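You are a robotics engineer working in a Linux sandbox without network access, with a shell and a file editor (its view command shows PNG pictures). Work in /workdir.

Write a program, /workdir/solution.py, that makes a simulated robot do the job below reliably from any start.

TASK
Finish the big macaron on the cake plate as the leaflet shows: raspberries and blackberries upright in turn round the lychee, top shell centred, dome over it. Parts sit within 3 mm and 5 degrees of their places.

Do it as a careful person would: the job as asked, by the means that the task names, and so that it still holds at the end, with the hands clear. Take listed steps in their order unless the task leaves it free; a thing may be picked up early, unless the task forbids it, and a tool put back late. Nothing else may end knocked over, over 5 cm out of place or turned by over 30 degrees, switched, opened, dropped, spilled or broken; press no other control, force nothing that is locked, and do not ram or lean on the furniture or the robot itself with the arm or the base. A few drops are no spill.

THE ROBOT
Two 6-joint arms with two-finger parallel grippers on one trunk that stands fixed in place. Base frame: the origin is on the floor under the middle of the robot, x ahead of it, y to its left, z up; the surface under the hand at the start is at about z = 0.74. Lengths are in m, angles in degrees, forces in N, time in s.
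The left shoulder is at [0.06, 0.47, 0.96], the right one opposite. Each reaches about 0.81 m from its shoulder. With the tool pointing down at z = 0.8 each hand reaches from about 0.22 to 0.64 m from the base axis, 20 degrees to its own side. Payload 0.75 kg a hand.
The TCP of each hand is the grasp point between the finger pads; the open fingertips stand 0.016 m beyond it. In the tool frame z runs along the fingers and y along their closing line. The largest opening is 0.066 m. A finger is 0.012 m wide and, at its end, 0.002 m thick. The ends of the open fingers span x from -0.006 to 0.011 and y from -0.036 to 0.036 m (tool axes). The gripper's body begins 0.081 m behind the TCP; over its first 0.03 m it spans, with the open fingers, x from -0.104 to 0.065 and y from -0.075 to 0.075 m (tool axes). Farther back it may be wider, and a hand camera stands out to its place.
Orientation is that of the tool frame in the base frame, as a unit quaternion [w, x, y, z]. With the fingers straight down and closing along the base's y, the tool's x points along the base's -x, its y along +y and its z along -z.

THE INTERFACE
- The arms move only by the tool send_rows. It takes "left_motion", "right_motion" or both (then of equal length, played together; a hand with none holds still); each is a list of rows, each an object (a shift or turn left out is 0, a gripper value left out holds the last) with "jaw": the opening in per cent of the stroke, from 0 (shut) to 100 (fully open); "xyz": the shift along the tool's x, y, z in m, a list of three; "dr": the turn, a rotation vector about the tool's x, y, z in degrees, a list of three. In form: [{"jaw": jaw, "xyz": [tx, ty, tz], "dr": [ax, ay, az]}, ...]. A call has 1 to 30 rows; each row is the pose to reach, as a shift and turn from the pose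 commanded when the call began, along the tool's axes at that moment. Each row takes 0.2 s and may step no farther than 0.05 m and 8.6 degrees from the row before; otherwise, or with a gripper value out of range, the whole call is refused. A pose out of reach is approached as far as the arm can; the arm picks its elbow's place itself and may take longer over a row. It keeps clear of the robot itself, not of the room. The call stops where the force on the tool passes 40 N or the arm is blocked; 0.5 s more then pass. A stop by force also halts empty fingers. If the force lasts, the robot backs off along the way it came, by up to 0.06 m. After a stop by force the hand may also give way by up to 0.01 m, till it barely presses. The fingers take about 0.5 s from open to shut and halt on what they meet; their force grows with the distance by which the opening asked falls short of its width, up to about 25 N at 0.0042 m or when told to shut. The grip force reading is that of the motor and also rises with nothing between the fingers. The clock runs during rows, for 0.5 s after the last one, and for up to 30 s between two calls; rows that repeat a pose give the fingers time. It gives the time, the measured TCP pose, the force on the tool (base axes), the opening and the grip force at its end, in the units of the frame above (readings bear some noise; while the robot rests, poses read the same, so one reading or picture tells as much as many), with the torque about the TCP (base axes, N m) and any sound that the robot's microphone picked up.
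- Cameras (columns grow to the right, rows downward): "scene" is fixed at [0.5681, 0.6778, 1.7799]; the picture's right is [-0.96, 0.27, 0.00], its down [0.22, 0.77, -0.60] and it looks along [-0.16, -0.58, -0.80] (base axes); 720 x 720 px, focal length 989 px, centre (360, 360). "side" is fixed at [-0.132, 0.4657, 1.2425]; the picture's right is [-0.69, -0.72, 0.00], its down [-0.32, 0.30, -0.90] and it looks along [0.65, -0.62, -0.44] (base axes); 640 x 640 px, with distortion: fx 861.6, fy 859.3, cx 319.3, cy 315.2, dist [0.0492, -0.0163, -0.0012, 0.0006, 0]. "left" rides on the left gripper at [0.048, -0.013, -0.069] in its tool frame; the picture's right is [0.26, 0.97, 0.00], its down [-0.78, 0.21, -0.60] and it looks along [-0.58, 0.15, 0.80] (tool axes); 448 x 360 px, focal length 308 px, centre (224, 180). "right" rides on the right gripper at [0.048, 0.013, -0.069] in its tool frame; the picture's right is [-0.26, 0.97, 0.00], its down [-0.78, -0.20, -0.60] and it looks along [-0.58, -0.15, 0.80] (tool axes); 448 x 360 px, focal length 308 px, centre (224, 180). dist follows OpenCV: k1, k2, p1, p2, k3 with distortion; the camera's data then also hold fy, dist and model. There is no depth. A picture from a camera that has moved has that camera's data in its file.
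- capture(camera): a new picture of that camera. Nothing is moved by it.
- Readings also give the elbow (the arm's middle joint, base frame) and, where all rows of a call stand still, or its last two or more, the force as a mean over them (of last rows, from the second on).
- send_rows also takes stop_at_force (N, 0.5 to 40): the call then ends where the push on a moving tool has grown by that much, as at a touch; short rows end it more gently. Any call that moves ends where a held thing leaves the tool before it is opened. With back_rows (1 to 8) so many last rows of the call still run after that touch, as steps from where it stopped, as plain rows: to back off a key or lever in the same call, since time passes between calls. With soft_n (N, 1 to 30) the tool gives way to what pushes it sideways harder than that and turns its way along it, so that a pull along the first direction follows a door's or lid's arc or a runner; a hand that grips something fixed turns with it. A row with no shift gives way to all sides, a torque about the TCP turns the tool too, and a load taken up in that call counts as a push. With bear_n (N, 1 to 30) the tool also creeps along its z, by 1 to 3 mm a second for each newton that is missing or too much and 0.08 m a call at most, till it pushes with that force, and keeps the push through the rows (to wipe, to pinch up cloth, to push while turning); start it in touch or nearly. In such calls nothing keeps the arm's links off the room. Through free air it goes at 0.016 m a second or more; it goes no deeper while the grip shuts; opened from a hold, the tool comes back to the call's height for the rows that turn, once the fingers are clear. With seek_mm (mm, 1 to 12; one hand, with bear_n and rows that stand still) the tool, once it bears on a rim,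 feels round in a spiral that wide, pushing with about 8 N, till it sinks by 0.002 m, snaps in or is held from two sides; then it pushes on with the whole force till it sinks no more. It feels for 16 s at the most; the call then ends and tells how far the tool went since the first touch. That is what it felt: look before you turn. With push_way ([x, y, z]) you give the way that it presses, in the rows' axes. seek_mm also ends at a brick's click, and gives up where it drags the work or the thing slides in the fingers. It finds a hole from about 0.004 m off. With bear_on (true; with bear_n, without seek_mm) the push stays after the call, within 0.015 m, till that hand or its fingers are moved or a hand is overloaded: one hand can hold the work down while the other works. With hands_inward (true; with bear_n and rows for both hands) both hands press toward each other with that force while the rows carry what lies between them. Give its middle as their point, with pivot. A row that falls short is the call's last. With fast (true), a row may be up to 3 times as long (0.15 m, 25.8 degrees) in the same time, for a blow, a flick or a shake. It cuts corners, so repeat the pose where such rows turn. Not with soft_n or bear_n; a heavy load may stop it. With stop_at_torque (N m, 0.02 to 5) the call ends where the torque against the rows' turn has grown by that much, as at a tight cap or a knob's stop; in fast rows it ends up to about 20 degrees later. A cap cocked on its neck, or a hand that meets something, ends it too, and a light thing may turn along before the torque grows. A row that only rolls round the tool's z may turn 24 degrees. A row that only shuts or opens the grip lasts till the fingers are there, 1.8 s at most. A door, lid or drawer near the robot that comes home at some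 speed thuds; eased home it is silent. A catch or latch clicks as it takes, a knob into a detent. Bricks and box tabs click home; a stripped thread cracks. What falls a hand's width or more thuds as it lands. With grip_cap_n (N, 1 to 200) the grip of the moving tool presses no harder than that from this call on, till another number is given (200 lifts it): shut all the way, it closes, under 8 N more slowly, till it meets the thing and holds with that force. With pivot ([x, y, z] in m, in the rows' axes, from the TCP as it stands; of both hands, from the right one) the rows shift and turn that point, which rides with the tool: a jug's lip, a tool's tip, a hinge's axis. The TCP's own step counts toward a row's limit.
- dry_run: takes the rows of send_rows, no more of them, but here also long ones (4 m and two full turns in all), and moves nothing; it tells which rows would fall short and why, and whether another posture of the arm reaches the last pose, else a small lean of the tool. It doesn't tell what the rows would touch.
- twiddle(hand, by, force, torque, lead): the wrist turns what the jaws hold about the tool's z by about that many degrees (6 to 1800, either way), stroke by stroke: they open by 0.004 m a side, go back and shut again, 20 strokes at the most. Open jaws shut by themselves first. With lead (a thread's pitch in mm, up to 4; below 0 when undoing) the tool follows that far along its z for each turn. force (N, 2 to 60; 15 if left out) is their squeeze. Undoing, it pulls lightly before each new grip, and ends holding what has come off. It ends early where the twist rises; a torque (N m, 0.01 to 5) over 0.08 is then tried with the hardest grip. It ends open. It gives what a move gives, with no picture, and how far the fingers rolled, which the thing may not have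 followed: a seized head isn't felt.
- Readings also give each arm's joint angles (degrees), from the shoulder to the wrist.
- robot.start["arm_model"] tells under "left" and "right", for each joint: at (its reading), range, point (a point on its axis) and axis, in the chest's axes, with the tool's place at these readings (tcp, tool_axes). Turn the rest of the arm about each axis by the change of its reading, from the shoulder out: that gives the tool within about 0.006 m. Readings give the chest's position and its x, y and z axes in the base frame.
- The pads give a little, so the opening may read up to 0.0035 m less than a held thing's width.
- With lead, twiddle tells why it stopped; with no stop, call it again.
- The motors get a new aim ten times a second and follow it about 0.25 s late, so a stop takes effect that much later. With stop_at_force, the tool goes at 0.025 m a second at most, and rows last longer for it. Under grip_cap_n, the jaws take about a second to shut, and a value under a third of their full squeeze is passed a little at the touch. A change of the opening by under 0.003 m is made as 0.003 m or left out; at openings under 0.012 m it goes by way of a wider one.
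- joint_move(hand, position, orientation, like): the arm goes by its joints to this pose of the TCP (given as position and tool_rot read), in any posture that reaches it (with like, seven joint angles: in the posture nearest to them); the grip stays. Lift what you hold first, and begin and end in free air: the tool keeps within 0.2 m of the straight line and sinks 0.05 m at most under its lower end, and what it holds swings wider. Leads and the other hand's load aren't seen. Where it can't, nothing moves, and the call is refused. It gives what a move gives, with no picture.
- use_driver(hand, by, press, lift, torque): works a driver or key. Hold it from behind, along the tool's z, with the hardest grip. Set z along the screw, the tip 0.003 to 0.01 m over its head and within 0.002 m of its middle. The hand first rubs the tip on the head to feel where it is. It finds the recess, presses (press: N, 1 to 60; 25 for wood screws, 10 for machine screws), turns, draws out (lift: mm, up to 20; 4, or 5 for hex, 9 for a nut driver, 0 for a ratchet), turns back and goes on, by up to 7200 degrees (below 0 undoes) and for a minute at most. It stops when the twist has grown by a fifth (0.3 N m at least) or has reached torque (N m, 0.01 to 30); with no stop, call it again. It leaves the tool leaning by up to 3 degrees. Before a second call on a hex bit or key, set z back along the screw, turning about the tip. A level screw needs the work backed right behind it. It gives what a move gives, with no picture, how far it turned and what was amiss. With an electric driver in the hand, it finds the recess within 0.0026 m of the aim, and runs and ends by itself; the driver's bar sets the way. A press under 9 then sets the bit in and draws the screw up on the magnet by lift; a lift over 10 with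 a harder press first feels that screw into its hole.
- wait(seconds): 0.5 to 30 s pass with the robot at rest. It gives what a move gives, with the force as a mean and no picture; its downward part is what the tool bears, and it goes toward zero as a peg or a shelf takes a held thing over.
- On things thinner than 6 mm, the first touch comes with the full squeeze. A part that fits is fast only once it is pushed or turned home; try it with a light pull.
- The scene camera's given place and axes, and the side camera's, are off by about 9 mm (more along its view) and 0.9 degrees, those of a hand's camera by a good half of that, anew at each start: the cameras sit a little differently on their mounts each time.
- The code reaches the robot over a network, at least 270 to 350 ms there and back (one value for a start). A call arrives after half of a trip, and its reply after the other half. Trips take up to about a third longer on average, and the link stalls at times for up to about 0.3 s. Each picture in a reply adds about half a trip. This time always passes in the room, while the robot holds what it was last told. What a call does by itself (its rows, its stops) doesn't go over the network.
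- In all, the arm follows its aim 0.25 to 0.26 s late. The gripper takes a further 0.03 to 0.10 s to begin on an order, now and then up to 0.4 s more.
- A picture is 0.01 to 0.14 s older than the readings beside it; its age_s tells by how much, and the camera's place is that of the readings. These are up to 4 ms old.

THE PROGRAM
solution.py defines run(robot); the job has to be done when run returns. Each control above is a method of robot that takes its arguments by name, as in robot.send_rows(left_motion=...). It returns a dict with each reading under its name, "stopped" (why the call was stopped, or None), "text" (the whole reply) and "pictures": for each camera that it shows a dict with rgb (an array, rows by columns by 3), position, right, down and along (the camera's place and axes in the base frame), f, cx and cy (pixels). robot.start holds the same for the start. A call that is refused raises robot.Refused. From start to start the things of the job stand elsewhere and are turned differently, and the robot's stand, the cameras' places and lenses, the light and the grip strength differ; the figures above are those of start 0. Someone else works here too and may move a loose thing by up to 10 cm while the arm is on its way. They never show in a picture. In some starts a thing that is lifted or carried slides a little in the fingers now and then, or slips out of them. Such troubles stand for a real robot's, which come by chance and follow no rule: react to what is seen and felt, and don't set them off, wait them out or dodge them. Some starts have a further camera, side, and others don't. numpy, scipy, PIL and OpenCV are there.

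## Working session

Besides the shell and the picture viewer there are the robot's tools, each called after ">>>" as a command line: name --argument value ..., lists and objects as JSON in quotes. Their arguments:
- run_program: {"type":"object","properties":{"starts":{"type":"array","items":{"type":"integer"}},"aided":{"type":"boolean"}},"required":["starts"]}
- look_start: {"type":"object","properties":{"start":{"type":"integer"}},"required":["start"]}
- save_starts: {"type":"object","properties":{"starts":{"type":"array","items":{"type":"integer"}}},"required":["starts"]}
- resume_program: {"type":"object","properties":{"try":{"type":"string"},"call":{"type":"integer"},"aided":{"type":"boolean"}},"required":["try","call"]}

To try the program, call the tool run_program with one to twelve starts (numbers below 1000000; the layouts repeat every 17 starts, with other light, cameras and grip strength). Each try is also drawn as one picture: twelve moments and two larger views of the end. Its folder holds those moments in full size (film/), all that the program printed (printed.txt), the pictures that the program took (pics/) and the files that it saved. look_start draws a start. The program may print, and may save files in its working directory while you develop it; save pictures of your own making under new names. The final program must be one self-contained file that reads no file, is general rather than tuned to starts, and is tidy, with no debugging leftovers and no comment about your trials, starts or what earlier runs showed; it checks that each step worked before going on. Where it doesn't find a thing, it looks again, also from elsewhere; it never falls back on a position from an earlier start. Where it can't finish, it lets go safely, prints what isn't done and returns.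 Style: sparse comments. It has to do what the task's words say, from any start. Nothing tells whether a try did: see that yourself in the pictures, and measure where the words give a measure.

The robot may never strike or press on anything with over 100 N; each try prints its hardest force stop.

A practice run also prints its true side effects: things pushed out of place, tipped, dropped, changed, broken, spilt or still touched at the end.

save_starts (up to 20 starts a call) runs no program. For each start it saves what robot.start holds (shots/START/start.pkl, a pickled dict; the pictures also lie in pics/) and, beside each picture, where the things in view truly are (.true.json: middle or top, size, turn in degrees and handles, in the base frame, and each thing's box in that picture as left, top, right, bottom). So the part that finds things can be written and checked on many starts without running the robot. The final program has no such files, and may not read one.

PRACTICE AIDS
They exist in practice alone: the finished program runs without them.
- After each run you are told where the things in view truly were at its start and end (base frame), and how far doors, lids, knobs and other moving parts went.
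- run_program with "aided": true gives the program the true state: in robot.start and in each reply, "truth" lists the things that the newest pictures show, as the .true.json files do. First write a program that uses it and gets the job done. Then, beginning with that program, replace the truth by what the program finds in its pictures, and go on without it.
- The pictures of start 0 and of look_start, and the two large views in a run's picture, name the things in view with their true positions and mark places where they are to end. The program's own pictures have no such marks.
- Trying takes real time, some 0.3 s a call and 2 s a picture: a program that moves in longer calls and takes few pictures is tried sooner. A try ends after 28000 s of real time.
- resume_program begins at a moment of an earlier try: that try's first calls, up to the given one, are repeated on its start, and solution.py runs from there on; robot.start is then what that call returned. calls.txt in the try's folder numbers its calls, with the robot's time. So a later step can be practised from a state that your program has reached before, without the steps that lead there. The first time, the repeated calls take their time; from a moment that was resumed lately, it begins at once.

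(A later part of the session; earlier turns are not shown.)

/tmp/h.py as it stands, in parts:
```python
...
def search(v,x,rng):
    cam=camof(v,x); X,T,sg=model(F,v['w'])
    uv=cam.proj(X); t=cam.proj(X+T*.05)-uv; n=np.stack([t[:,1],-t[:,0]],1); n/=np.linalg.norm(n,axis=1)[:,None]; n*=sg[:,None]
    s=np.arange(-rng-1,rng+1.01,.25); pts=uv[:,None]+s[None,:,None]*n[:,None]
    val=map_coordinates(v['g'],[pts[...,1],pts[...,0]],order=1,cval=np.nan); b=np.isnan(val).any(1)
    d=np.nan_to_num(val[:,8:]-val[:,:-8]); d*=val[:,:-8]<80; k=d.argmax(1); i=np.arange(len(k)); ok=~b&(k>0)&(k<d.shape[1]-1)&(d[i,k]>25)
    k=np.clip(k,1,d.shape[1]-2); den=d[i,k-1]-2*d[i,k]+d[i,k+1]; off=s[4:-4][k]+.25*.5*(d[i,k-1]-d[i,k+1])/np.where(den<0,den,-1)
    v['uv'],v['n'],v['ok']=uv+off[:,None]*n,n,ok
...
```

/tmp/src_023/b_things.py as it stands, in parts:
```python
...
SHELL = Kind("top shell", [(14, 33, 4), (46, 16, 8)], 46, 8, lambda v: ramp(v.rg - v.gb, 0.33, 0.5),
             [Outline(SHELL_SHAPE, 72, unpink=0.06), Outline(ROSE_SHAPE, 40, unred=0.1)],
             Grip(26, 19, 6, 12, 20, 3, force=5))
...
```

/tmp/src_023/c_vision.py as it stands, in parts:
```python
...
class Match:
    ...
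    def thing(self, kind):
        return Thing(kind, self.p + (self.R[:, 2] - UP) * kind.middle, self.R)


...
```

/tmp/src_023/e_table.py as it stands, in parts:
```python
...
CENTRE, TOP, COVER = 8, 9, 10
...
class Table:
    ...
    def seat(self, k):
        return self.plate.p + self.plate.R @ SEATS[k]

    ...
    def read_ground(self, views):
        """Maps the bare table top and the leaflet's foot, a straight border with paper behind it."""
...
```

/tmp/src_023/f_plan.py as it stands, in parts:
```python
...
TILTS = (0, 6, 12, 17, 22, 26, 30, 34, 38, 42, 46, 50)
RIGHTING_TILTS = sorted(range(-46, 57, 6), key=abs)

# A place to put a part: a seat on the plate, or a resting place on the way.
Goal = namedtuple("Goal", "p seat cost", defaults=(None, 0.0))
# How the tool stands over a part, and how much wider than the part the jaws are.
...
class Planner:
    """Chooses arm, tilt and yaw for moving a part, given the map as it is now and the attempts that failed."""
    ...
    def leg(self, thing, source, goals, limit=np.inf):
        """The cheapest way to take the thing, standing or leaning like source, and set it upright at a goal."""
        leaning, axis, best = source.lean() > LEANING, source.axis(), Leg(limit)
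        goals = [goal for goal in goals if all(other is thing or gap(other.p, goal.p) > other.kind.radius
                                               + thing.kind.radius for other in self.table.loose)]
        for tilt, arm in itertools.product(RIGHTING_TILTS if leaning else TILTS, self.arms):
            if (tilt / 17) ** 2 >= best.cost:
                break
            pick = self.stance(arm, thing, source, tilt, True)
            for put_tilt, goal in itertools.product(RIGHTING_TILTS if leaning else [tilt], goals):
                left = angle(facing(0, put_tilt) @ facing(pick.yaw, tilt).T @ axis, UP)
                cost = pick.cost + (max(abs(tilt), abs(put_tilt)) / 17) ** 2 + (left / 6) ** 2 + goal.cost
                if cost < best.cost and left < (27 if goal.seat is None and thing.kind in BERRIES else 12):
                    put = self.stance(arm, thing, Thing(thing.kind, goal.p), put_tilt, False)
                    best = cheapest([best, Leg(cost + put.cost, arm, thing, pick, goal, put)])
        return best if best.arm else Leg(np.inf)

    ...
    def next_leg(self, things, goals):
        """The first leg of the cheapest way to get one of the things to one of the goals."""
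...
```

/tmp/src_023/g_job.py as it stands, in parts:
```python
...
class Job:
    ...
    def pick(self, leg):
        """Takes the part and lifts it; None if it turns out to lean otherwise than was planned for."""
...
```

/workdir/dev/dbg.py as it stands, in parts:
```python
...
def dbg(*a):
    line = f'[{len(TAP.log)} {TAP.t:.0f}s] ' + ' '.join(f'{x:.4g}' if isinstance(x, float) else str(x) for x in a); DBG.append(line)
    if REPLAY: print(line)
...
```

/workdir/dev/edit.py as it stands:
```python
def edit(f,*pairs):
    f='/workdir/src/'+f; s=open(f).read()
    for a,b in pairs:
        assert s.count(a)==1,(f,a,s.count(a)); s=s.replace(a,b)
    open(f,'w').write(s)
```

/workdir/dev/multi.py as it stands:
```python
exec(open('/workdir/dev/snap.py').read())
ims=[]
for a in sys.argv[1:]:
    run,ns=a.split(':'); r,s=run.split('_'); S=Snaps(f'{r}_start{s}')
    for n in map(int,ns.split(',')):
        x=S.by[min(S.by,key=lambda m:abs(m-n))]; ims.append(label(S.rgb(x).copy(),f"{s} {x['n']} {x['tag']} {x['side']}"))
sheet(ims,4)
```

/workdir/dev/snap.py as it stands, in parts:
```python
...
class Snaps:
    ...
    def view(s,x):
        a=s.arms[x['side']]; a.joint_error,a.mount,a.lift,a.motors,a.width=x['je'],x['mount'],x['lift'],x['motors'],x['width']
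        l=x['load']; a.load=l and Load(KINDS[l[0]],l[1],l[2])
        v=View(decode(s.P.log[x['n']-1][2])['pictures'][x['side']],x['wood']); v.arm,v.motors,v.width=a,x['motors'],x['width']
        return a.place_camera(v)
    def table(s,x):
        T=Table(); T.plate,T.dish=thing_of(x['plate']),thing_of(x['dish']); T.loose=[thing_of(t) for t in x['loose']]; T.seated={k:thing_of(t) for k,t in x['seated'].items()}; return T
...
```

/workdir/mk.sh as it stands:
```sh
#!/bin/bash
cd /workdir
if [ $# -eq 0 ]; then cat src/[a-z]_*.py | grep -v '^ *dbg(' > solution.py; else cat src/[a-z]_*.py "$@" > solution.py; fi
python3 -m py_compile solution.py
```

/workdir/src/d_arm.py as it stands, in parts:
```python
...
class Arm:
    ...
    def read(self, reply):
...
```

```bash
cd /workdir; for s in 227 244 261; do echo == $s; awk '/plan .*lychee.*seat 8/{f=1} f&&!/berry/{print} /sits 8/{if(f)exit}' runs/024_start$s/dbg.txt | cut -c1-190; done; echo; grep -B7 -A2 "plate isn't" runs/024_start216/dbg.txt | cut -c1-190
```

```text
== 227
[367 915s] plan 8.647 right lychee [0.4552 0.1204 0.7441] 0 pick [ 1.372 44.212 38.     0.018] put [ 2.278 -4.541 38.     0.005] seat 8 [ 0.5487 -0.0957  0.7696]
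[371 933s]  outline lychee [ 0.2524 -2.2838  0.2075] 0.3073 1 0.9792 0.9912
[373 936s]  outline lychee [0.3106 0.3056 0.0388] 0.04463 1 0.8125 0.9801
[377 943s]  outline lychee [ 2.4846  2.3467 -1.1793] -1.338 0.7917 0.6842 0.6592
[377 943s]  closed 0.0255 [-2.4394 -2.2999 -0.1674] 0
[380 951s]  in hand [-0.0946 -0.0099 -0.5493] 0.7917 0.5526 0.0252
[380 951s]  plate [1.524  1.0651 0.8009] -0.01791 0.3404 0.8906
[382 954s]  in hand [-0.0488 -0.0609 -0.3481] 0.7917 0.7105 0.0252
[382 954s]  plate [-0.5164  0.2334 -0.4782] 0.005328 0.2234 0.7381
[384 958s]  down [ 0.1351 -0.7644  3.9456] 2.787 
[389 972s]  plate [-0.6896 -0.6267  0.0255] -0.1476 0.8187 0.9695
[389 972s]  scan [-2.75  1.5   0.  ] 1 0.53809184
[389 972s]   sits 8 lychee 2.718 0
== 244
[387 981s] plan 8.632 right lychee [0.4566 0.1148 0.7436] 0 pick [ 1.753 43.864 38.     0.018] put [ 1.883 -4.58  38.     0.005] seat 8 [ 0.5523 -0.0933  0.7708]
[391 999s]  outline lychee [ 0.3227 -0.9359  0.3879] 0.6001 1 0.8958 0.9903
[393 1003s]  outline lychee [ 0.0763 -0.1435 -0.2969] -0.3698 1 0.8958 0.9038
[396 1008s]  outline lychee [ 1.9391  1.5393 -0.0795] -0.09485 0.7708 0.7838 0.4434
[396 1008s]  closed 0.0252 [-0.8169 -0.4569  1.2272] 0
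[399 1016s]  in hand [-0.3281 -0.2622 -0.3846] 0.7708 0.7568 0.0252
[399 1016s]  plate [-1.308  -0.9217 -1.1138] -0.01049 0.3298 0.9032
[401 1020s]  in hand [-0.1628 -0.0193 -0.0691] 0.7708 0.6486 0.0252
[401 1020s]  plate [ 0.1312 -0.2613 -0.1502] -0.003241 0.2606 0.8776
[404 1026s]  down [-0.3167 -0.754   2.8715] 1.5 
[409 1041s]  plate [ 0.3323  0.1616 -0.5107] 0.3981 0.7688 0.9675
[409 1041s]  scan [-0.75 -0.5   0.  ] 1 0.6795771
[409 1041s]   sits 8 lychee 1.645 0
== 261
[340 854s] plan 10.9 right lychee [0.462  0.123  0.7446] 0 pick [ 1.508 49.874 42.     0.018] put [ 3.286 85.695 42.     0.005] seat 8 [ 0.5501 -0.0915  0.768 ]
[344 871s]  outline lychee [-1.2254 -3.1625 -0.6245] -0.9793 1 1 0.9975
[346 874s]  outline lychee [-0.3454 -0.0979 -0.7901] -0.9411 1 0.7917 0.8736
[350 881s]  outline lychee [ 1.3732  0.5909 -0.3262] -0.3785 0.7708 0.7838 0.5643
[350 881s]  closed 0.0252 [-1.1247 -0.3003 -0.2451] 0
[353 890s]  in hand [ 0.07   -0.1985 -0.1987] 0.7708 0.8649 0.0252
[353 890s]  plate [ 1.1646 -1.0918  0.6344] -0.01732 0.2447 0.8913
[355 893s]  in hand [-0.2237 -0.1248 -0.1155] 0.75 0.8056 0.0252
[355 893s]  plate [-0.2327 -0.3749 -0.4695] 0.002908 0.1915 0.7778
[358 899s]  down [0.2418 0.2737 3.7371] 2.876 
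[362 909s]  plate [-1.1699  1.0113 -0.0591] -0.1716 0.7812 0.976
[362 909s]  scan [ 0.5  -1.25  0.  ] 1 0.6314923
[362 909s]   sits 8 lychee 1.227 0

[251 637s]  outline top shell [ 6.4378  2.8235 -3.9201] -3.913 0.6696 0.8 1
[253 640s]  outline top shell [-0.4944 -0.0692  0.2783] 0.2925 0.5804 0.7231 1
[257 648s]  outline top shell [ 0.5005  0.9172 -0.8255] -0.8083 0.4375 0.8163 1
[257 648s]  closed 0.0241 [-0.0287 -0.7497  1.212 ] 3.753
[260 655s]  in hand [ 0.0461 -0.0228 -0.0585] 0.4464 0.74 0.0241
[260 655s]  plate [0. 0. 0.] -8.526e-17 0 0
[260 655s]  plate [0. 0. 0.] -8.526e-17 0 0
[260 655s] TROUBLE the plate isn't where it was
[264 663s]  in hand [ 0.0563 -0.0164 -0.0357] 0.4464 0.82 0.0241
[266 666s]  in hand [-0.066  -0.0007 -0.0109] 0.4464 0.72 0.0241
```

```bash
cd /workdir; for s in 214 216 244; do echo == $s; awk '/plan .*top shell.*seat 9/{f=1} f{print} /sits 9/{if(f)exit}' runs/024_start$s/dbg.txt | cut -c1-170; done
```

```text
== 214
[279 653s] plan 0.4496 right top shell [ 0.3459 -0.3472  0.7431] 0 pick [ 0.13  23.227  0.     0.018] put [ 0.319 37.808  0.     0.012] seat 9 [ 0.4982 -0.1299  0.7927]
[281 662s]  outline top shell [2.6896 1.4887 0.3784] 0.3792 0.7232 0.8148 1
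[283 665s]  outline top shell [-0.053   0.0898 -0.3063] -0.3052 0.6875 0.7792 1
[288 673s]  outline top shell [ 0.6952  0.1639 -0.76  ] -0.7593 0.5446 0.8525 1
[288 673s]  closed 0.0242 [0.1038 0.2274 0.1342] 0.7521
[291 680s]  in hand [ 0.0438  0.2526 -0.1372] 0.5446 0.8197 0.0242
[291 680s]  plate [-0.6873  1.5496 -0.2625] -0.002039 0.2687 0.9767
[293 684s]  in hand [ 0.1411  0.0262 -0.2713] 0.5446 0.8852 0.0242
[293 684s]  plate [ 0.2842 -0.678   0.6537] 0.00791 0.15 1
[299 696s]  down [-0.5949 -0.2769  2.4328] 3 
[303 704s]  plate [-0.1273 -0.9189  0.3719] -0.8302 0.5375 0.9884
[303 704s]  outline top shell [-1.4061 -0.4571 -2.4316] -2.431 1 0.9107 1
[303 704s]   sits 9 top shell 2.132 0.6539
== 216
[248 624s] plan 7.667 right top shell [ 0.6478 -0.0533  0.7444] 0 pick [ 0.893 29.331 42.     0.018] put [ 0.67  22.317 42.     0.012] seat 9 [ 0.4913 -0.0184  0.792 ]
[251 637s]  outline top shell [ 6.4378  2.8235 -3.9201] -3.913 0.6696 0.8 1
[253 640s]  outline top shell [-0.4944 -0.0692  0.2783] 0.2925 0.5804 0.7231 1
[257 648s]  outline top shell [ 0.5005  0.9172 -0.8255] -0.8083 0.4375 0.8163 1
[257 648s]  closed 0.0241 [-0.0287 -0.7497  1.212 ] 3.753
[260 655s]  in hand [ 0.0461 -0.0228 -0.0585] 0.4464 0.74 0.0241
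[260 655s]  plate [0. 0. 0.] -8.526e-17 0 0
[260 655s]  plate [0. 0. 0.] -8.526e-17 0 0
[260 655s] TROUBLE the plate isn't where it was
[264 663s]  in hand [ 0.0563 -0.0164 -0.0357] 0.4464 0.82 0.0241
[266 666s]  in hand [-0.066  -0.0007 -0.0109] 0.4464 0.72 0.0241
[274 681s]  down [ 0.0521 -0.2399  4.7785] 3 
[292 721s] leaflet 0.41070187 (array([0.7567, 0.0716, 0.74  ]), -7.0)
[292 721s] map [('top ', [649, -53, 743]), ('dome', [576, -248, 740]), ('rasp', [467, 6, 770]), ('rasp', [513, 5, 770]), ('rasp', [468, -40, 770]), ('rasp', [512, -40, 77
[295 735s]  plate [ 0.6085 -1.1212  1.1729] 0.3526 0.8688 0.964
[295 735s]  outline raspberry None 0 0 0 None
[295 735s]  pattern raspberry [ 0.4866 -0.1146  0.3915] 0.006504 1 0.50777346 0.988
[295 735s]   sits 3 raspberry 1.463 0.006504
[295 735s]  outline raspberry None 0 0 0 None
[295 735s]  pattern raspberry [ 0.1233 -0.5009  1.4461] 0.008081 1 0.6042857 1
[295 735s]   sits 1 raspberry 0.9619 0.008081
[295 735s]  outline raspberry None 0 0 0 None
[295 735s]  pattern raspberry [0.0803 0.2196 0.2636] 0.01964 1 0.5633453 0.9998
[295 735s]   sits 5 raspberry 1.431 0.01964
[295 735s]  outline raspberry None 0 0 0 None
[295 735s]  pattern raspberry [0.0621 0.0221 1.2403] 0.005468 1 0.7359863 1
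[295 735s]   sits 7 raspberry 0.5637 0.005468
[295 735s]  outline blackberry None 0 0 0 None
[295 735s]  pattern blackberry [ 0.4692 -0.0234  0.7017] 0.007432 1 0.44796425 1
[295 735s]   sits 4 blackberry 0.3829 0.007432
[295 735s]  outline blackberry None 0 0 0 None
[295 735s]  pattern blackberry [0.5023 0.1232 0.5901] 0.01237 0.991 0.50513375 1
[295 735s]   sits 2 blackberry 2.193 0.01237
[295 735s]  outline blackberry None 0 0 0 None
[295 735s]  pattern blackberry [ 0.0756 -0.5138  1.4934] 0.005365 1 0.66619015 0.9988
[295 735s]   sits 0 blackberry 2.478 0.005365
[295 735s]  outline blackberry None 0 0 0 None
[295 735s]  pattern blackberry [ 0.4889 -0.1045  1.1084] 0.0005402 1 0.64177006 1
[295 735s]   sits 6 blackberry 1.504 0.0005402
[295 735s]  scan [0.25 0.   0.  ] 1 0.5274334
[295 735s]   sits 8 lychee 0.6845 0
[295 735s] TRUTH 
[295 735s] plan 7.712 right top shell [ 0.6493 -0.0525  0.7433] 0 pick [ 0.931 29.311 42.     0.018] put [ 0.678 70.333 42.     0.012] seat 9 [ 0.4911 -0.0184  0.7922]
[298 748s]  outline top shell [ 4.0422  2.2549 -2.6829] -2.678 0.6518 0.863 1
[300 751s]  outline top shell [-0.256   0.1423  0.1197] 0.1306 0.5714 0.7656 1
[310 769s]  outline top shell [ 1.9794  0.6419 -0.9281] -0.921 0.4643 0.5962 1
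[310 769s]  closed 0.0245 [-3.1904 -0.8194 -0.8502] 2.413
[313 777s]  in hand [ 0.0213  0.0704 -0.1653] 0.4643 0.5962 0.0245
[313 777s]  plate [-2.4879  0.0488  0.2303] -0.005133 0.175 0.5714
[315 785s]  in hand [ 0.0269 -0.0155  0.0681] 0.4643 0.6154 0.0245
[315 785s]  plate [0. 0. 0.] -9.305e-17 0 0
[317 789s]  down [-0.0267  0.1915  2.8564] 3 
[322 803s]  plate [ 2.7294  0.1143 -0.1463] 0.5175 0.4625 0.9865
[322 803s]  outline top shell [-3.5329 -3.4468 -0.8066] -0.8064 1 0.875 1
[322 803s]   sits 9 top shell 4.825 0.385
== 244
[409 1041s] plan 2.328 right top shell [ 0.3295 -0.2692  0.7444] 0 pick [ 0.879 12.692 12.     0.018] put [ 0.951 37.393 12.     0.012] seat 9 [ 0.5515 -0.0944  0.79  ]
[412 1054s]  outline top shell [-0.5181 -0.0016 -0.9846] -0.964 0.7679 0.8721 1
[414 1057s]  outline top shell [-0.1436 -1.0254 -0.1669] -0.1461 0.7321 0.8902 1
[418 1065s]  outline top shell [ 0.8797 -0.3064 -0.6923] -0.6827 0.5982 0.7761 1
[418 1065s]  closed 0.0244 [0.1373 0.0704 0.1636] 2.803
[421 1074s]  in hand [ 0.0551  0.1835 -0.3317] 0.5982 0.8209 0.0244
[421 1074s]  plate [-0.2519  0.2693  0.9724] 0.01911 0.3312 0.9057
[423 1077s]  in hand [ 0.1297  0.0762 -0.1043] 0.6071 0.7353 0.0244
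[423 1077s]  plate [ 0.4937 -0.2737 -0.893 ] -0.009003 0.1125 1
[429 1089s]  down [ 0.1739 -0.8979  3.1942] 3 
[434 1101s]  plate [1.2018 1.1505 2.6623] 0.01578 0.5375 1
[434 1101s]  outline top shell [-0.5208 -1.3453 -0.5089] -0.5072 0.9732 0.8349 1
[434 1101s]   sits 9 top shell 2.27 1.179
```

```bash
cd /workdir; python3 dev/multi.py 024_216:253,257,260,264,310,313,315,322; for d in runs/0{15,16,17,18,19,20,21,23,24}_start*; do s=${d##*start}; if [ $((s%17)) = 12 ]; then echo $d $(grep -h "plan .*top shell" $d/dbg.txt | cut -c1-150 | head -3); fi; done
```

```text
runs/015_start29 [258 603s] plan 9.22 right top shell [ 0.6508 -0.0475 0.7444] 0 pick [ 1.115 23.567 46. 0.018] put [ 0.783 16.129 46. 0.012] seat 9 [ 0.4926 [286 679s] plan 1.765 right top shell [ 0.4899 -0.0204 0.7911] 1 pick [ 0.279 46.269 17. 0.018] put [ 0.486 46.187 17. 0.012] seat 9 [ 0.4921
runs/019_start114 [248 592s] plan 7.788 right top shell [ 0.6497 -0.0546 0.7427] 0 pick [ 0.911 41.156 42. 0.018] put [ 0.772 80.651 42. 0.012] seat 9 [ 0.4304 [274 660s] plan 9.257 right top shell [ 0.6532 -0.0508 0.7441] 0 pick [ 1.106 23.242 46. 0.018] put [ 0.829 80.687 46. 0.012] seat 9 [ 0.4301 [307 763s] plan 0.7814 right top shell [ 0.4314 -0.021 0.7916] 0 pick [ 0.13 50.399 12. 0.018] put [ 0.153 50.518 12. 0.012] seat 9 [ 0.432
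runs/019_start131 [293 733s] plan 7.738 right top shell [ 0.6504 -0.0497 0.7436] 0 pick [ 0.976 35.452 42. 0.018] put [ 0.658 70.322 42. 0.012] seat 9 [ 0.4907 [323 809s] plan 9.193 right top shell [ 0.6509 -0.0509 0.741 ] 0 pick [ 1.112 23.351 46. 0.018] put [ 0.759 76.322 46. 0.012] seat 9 [ 0.4906 [355 900s] plan 1.724 right top shell [ 0.4903 -0.0221 0.7912] 0 pick [ 0.257 46.16 17. 0.018] put [ 0.467 46.394 17. 0.012] seat 9 [ 0.4906
runs/020_start63 [323 820s] plan 7.721 right top shell [ 0.65 -0.054 0.7414] 0 pick [ 0.945 41.197 42. 0.018] put [ 0.672 70.407 42. 0.012] seat 9 [ 0.4901 [359 906s] plan 1.603 right top shell [ 0.5462 -0.12 0.745 ] 0 pick [ 0.127 35.755 17. 0.018] put [ 0.476 46.416 17. 0.012] seat 9 [ 0.4903
runs/024_start216 [248 624s] plan 7.667 right top shell [ 0.6478 -0.0533 0.7444] 0 pick [ 0.893 29.331 42. 0.018] put [ 0.67 22.317 42. 0.012] seat 9 [ 0.4913 [295 735s] plan 7.712 right top shell [ 0.6493 -0.0525 0.7433] 0 pick [ 0.931 29.311 42. 0.018] put [ 0.678 70.333 42. 0.012] seat 9 [ 0.4911 [328 824s] plan 1.818 right top shell [ 0.4878 -0.021 0.7913] 1 pick [ 0.321 46.387 17. 0.018] put [ 0.497 46.393 17. 0.012] seat 9 [ 0.4911
```

View /tmp/a.png

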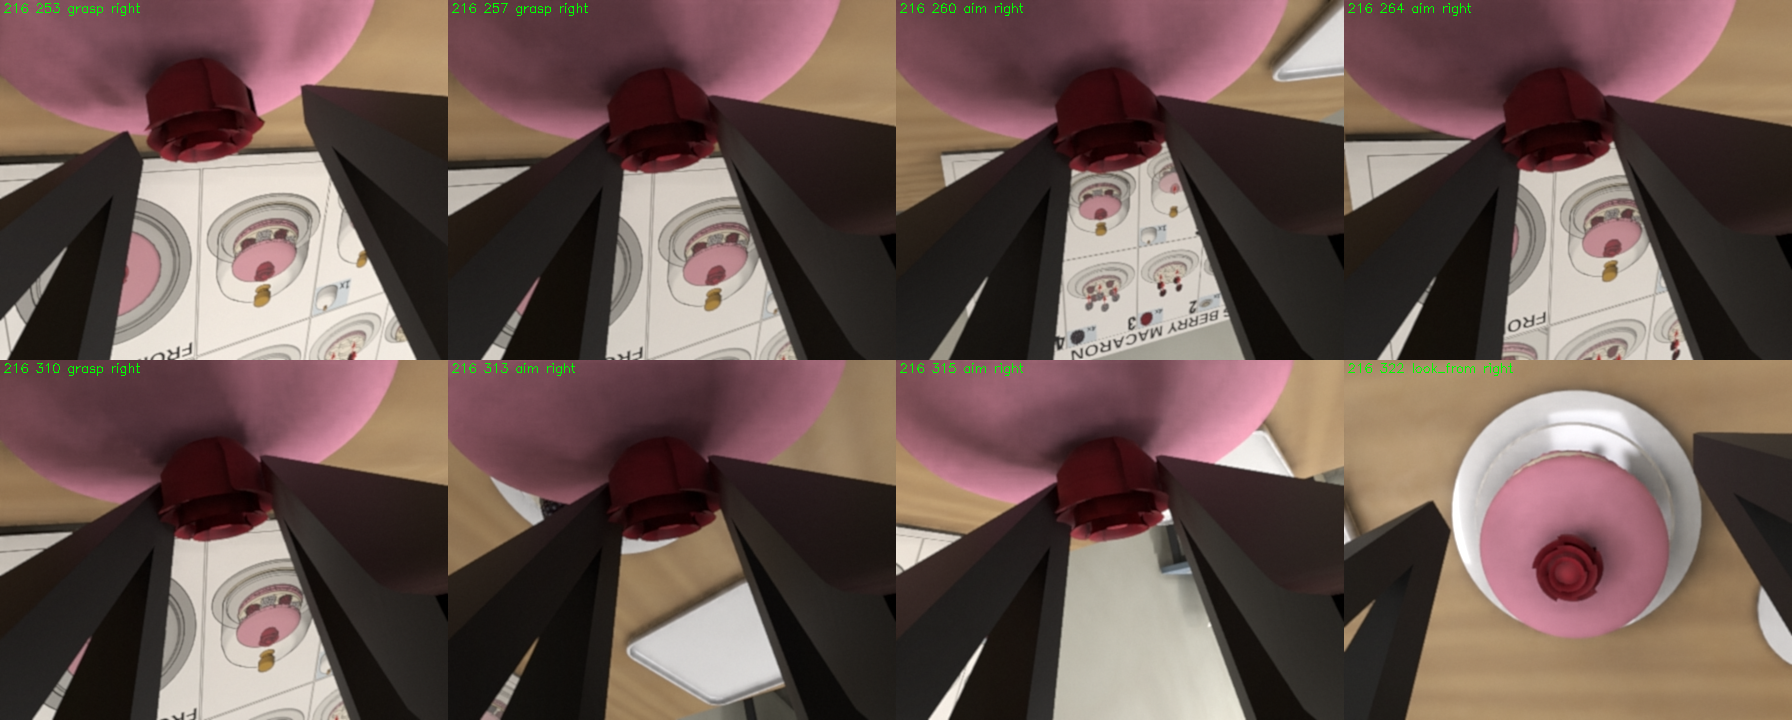

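```bash
cd /workdir; cat > dev/shellstat.py <<'E'
import glob,re,sys,collections,numpy as np
R=collections.defaultdict(list)
for f in sum((glob.glob(f'runs/{p}_start*/dbg.txt') for p in sys.argv[2:]),[]):
    L=open(f).read().split('\n'); key=sys.argv[1]; seat={'top shell':9,'dome':10}[key]
    for i,l in enumerate(L):
        if 'plan' in l and key in l and f'seat {seat} ' in l:
            tilt=float(re.search(r'put \[([^\]]*)\]',l).group(1).split()[2]); res=None; seen=[]
            for m in L[i+1:]:
                if ' plate [' in m: seen.append(float(m.split()[-2]))
                if 'TROUBLE' in m: res='P' if 'plate' in m else 'T'; break
                if f'sits {seat}' in m: res=float(m.split()[-2]); break
            R[tilt].append((res,seen[1] if len(seen)>2 else 0))
for t in sorted(R):
    v=np.array([r for r,_ in R[t] if isinstance(r,float)]); print(t,len(R[t]),'plate',sum(r=='P' for r,_ in R[t]),'other',sum(r=='T' for r,_ in R[t]),'off',np.sort(v).round(1)[-8:],'med',len(v) and np.median(v).round(2),'seen',np.median([s for _,s in R[t]]).round(2))
E
python3 dev/shellstat.py "top shell" 015 016 017 018 019 023 024; python3 dev/shellstat.py dome 015 016 017 018 019 023 024
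```

```text
0.0 35 plate 0 other 3 off [1.5 1.5 1.5 1.5 1.6 1.8 2.1 2.3] med 0.95 seen 0.12
6.0 20 plate 0 other 0 off [1.2 1.2 1.3 1.6 1.6 1.8 1.8 1.9] med 1.06 seen 0.11
12.0 17 plate 0 other 0 off [1.2 1.3 1.5 1.6 2.1 2.3 2.4 2.6] med 1.23 seen 0.09
14.0 1 plate 0 other 0 off [2.6] med 2.58 seen 0.08
17.0 6 plate 0 other 1 off [0.4 0.7 1.7 2.3 2.6] med 1.7 seen 0.08
22.0 1 plate 0 other 0 off [1.5] med 1.52 seen 0.08
42.0 4 plate 1 other 2 off [4.8] med 4.82 seen 0.0
46.0 3 plate 0 other 0 off [2.4 3.6 3.8] med 3.65 seen 0.02
0.0 23 plate 0 other 1 off [0.8 0.8 0.9 0.9 1.  1.1 1.5 1.6] med 0.77 seen 0.46
6.0 14 plate 0 other 0 off [0.6 0.7 0.9 1.  1.1 1.2 1.5 1.7] med 0.66 seen 0.44
12.0 14 plate 0 other 0 off [0.7 0.8 1.  1.  1.1 1.1 1.4 1.4] med 0.77 seen 0.44
17.0 20 plate 0 other 0 off [1.  1.  1.  1.1 1.4 1.5 1.6 1.8] med 0.88 seen 0.4
```

```bash
cd /workdir; python3 - <<'E'
exec(open('dev/edit.py').read())
edit('f_plan.py',
('''                cost = pick.cost + (max(abs(tilt), abs(put_tilt)) / 17) ** 2 + (left / 6) ** 2 + goal.cost
''','''                cost = pick.cost + (max(abs(tilt), abs(put_tilt)) / 17) ** 2 + (left / 6) ** 2 + goal.cost
                cost += 20 * (goal.seat == TOP and put_tilt > BLINDING_TILT)
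'''),
('''RIGHTING_TILTS = sorted(range(-46, 57, 6), key=abs)
''','''RIGHTING_TILTS = sorted(range(-46, 57, 6), key=abs)
# Beyond this tilt the top shell in the hand hides the plate from the camera.
BLINDING_TILT = 26
'''))
E
cat dev/lean2.py; cat > dev/stage.py <<'E'
exec(open('/workdir/dev/snap.py').read())
dbg=lambda *a:None
for a in sys.argv[1:]:
    r,s=a.split('_'); S=Snaps(f'{r}_start{s}')
    x=[x for x in S.snaps if x['tag']=='pick' and 8 in x['seated']][0]
    T=S.table(x); ns=[y for y in S.snaps if y['tag']=='sweep' and y['n']<x['n']][-7:]
    T.read_ground([S.view(y) for y in ns])
    for side in ('left','right'): S.view([y for y in S.snaps if y['side']==side and y['n']<=x['n']][-1]); S.arms[side].load=None
    P=Planner(T,list(S.arms.values()),[]); t0=time.time()
    leg=P.next_leg([t for t in T.loose if t.kind is SHELL],[Goal(T.seat(TOP),TOP)])
    print(a,'%.1fs'%(time.time()-t0),round(leg.cost,1),leg.arm.side,leg.thing.p,np.round(leg.pick,1),np.round(leg.put,1),leg.goal)
E
python3 dev/stage.py 024_216 019_114 019_131 015_29 024_244
```

```text
exec(open('/workdir/dev/snap.py').read())
_d=dbg
def dbg(*a): pass
for s,a in [(64,322),(66,432),(67,508),(68,440),(70,398),(69,358),(62,430),(65,276),(62,358),(67,401),(63,338),(61,289),(61,340)]:
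    S=Snaps(f'020_start{s}'); xs=[x for x in S.snaps if x['n']>a][:7]; T=S.table(xs[0]); t0=time.time()
    T.read([S.view(x) for x in xs]); tr={}
    for x in xs: tr.update({t['name']:t for t in S.truth(x)})
    print(s,a,'%.1fs'%(time.time()-t0),[k.name for k in T.lacking()],[(t.kind.name,((t.p-T.plate.p)*1e3).round(),round(t.lean())) for t in T.loose],'stray',len(T.strays()))
    for t in T.loose:
        if T.at_plate(t):
            arms=list(S.arms.values()); P=Planner(T,arms,[]); t0=time.time(); pl=P.resting_places(t)
            leg=P.leg(t,t,pl[:20]) if t in T.strays() else P.next_leg([t],[Goal(T.seat(TOP),TOP)])
            print('    ',len(pl),'%.1fs'%(time.time()-t0),leg.cost,leg.arm and (leg.arm.side,np.round(leg.pick,1),np.round(leg.put,1),leg.goal.p))
024_216 1.1s 20.0 right [ 0.6478 -0.0533  0.7444] [ 0.9 29.3 42.   0. ] [ 1.  30.3 42.   0. ] Goal(p=array([0.34, 0.02, 0.74]), seat=None, cost=12.0)
019_114 0.6s 20.0 right [ 0.6497 -0.0546  0.7427] [ 0.9 41.2 42.   0. ] [ 1.  39.8 42.   0. ] Goal(p=array([ 0.58, -0.38,  0.74]), seat=None, cost=12.0)
019_131 1.0s 20.0 right [ 0.6504 -0.0497  0.7436] [ 1.  35.5 42.   0. ] [ 0.9 90.3 42.   0. ] Goal(p=array([0.34, 0.02, 0.74]), seat=None, cost=12.0)
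015_29 0.9s 21.3 right [ 0.6508 -0.0475  0.7444] [ 1.1 23.6 46.   0. ] [ 0.9 32.1 46.   0. ] Goal(p=array([0.34, 0.06, 0.74]), seat=None, cost=12.0)
024_244 0.3s 2.3 right [ 0.3295 -0.2692  0.7444] [ 0.9 12.7 12.   0. ] [ 1.  37.4 12.   0. ] Goal(p=array([ 0.5515, -0.0944,  0.79  ]), seat=9, cost=0.0)
```

```bash
cd /workdir; ./mk.sh dev/dbg.py
```

```text
(no output)
```

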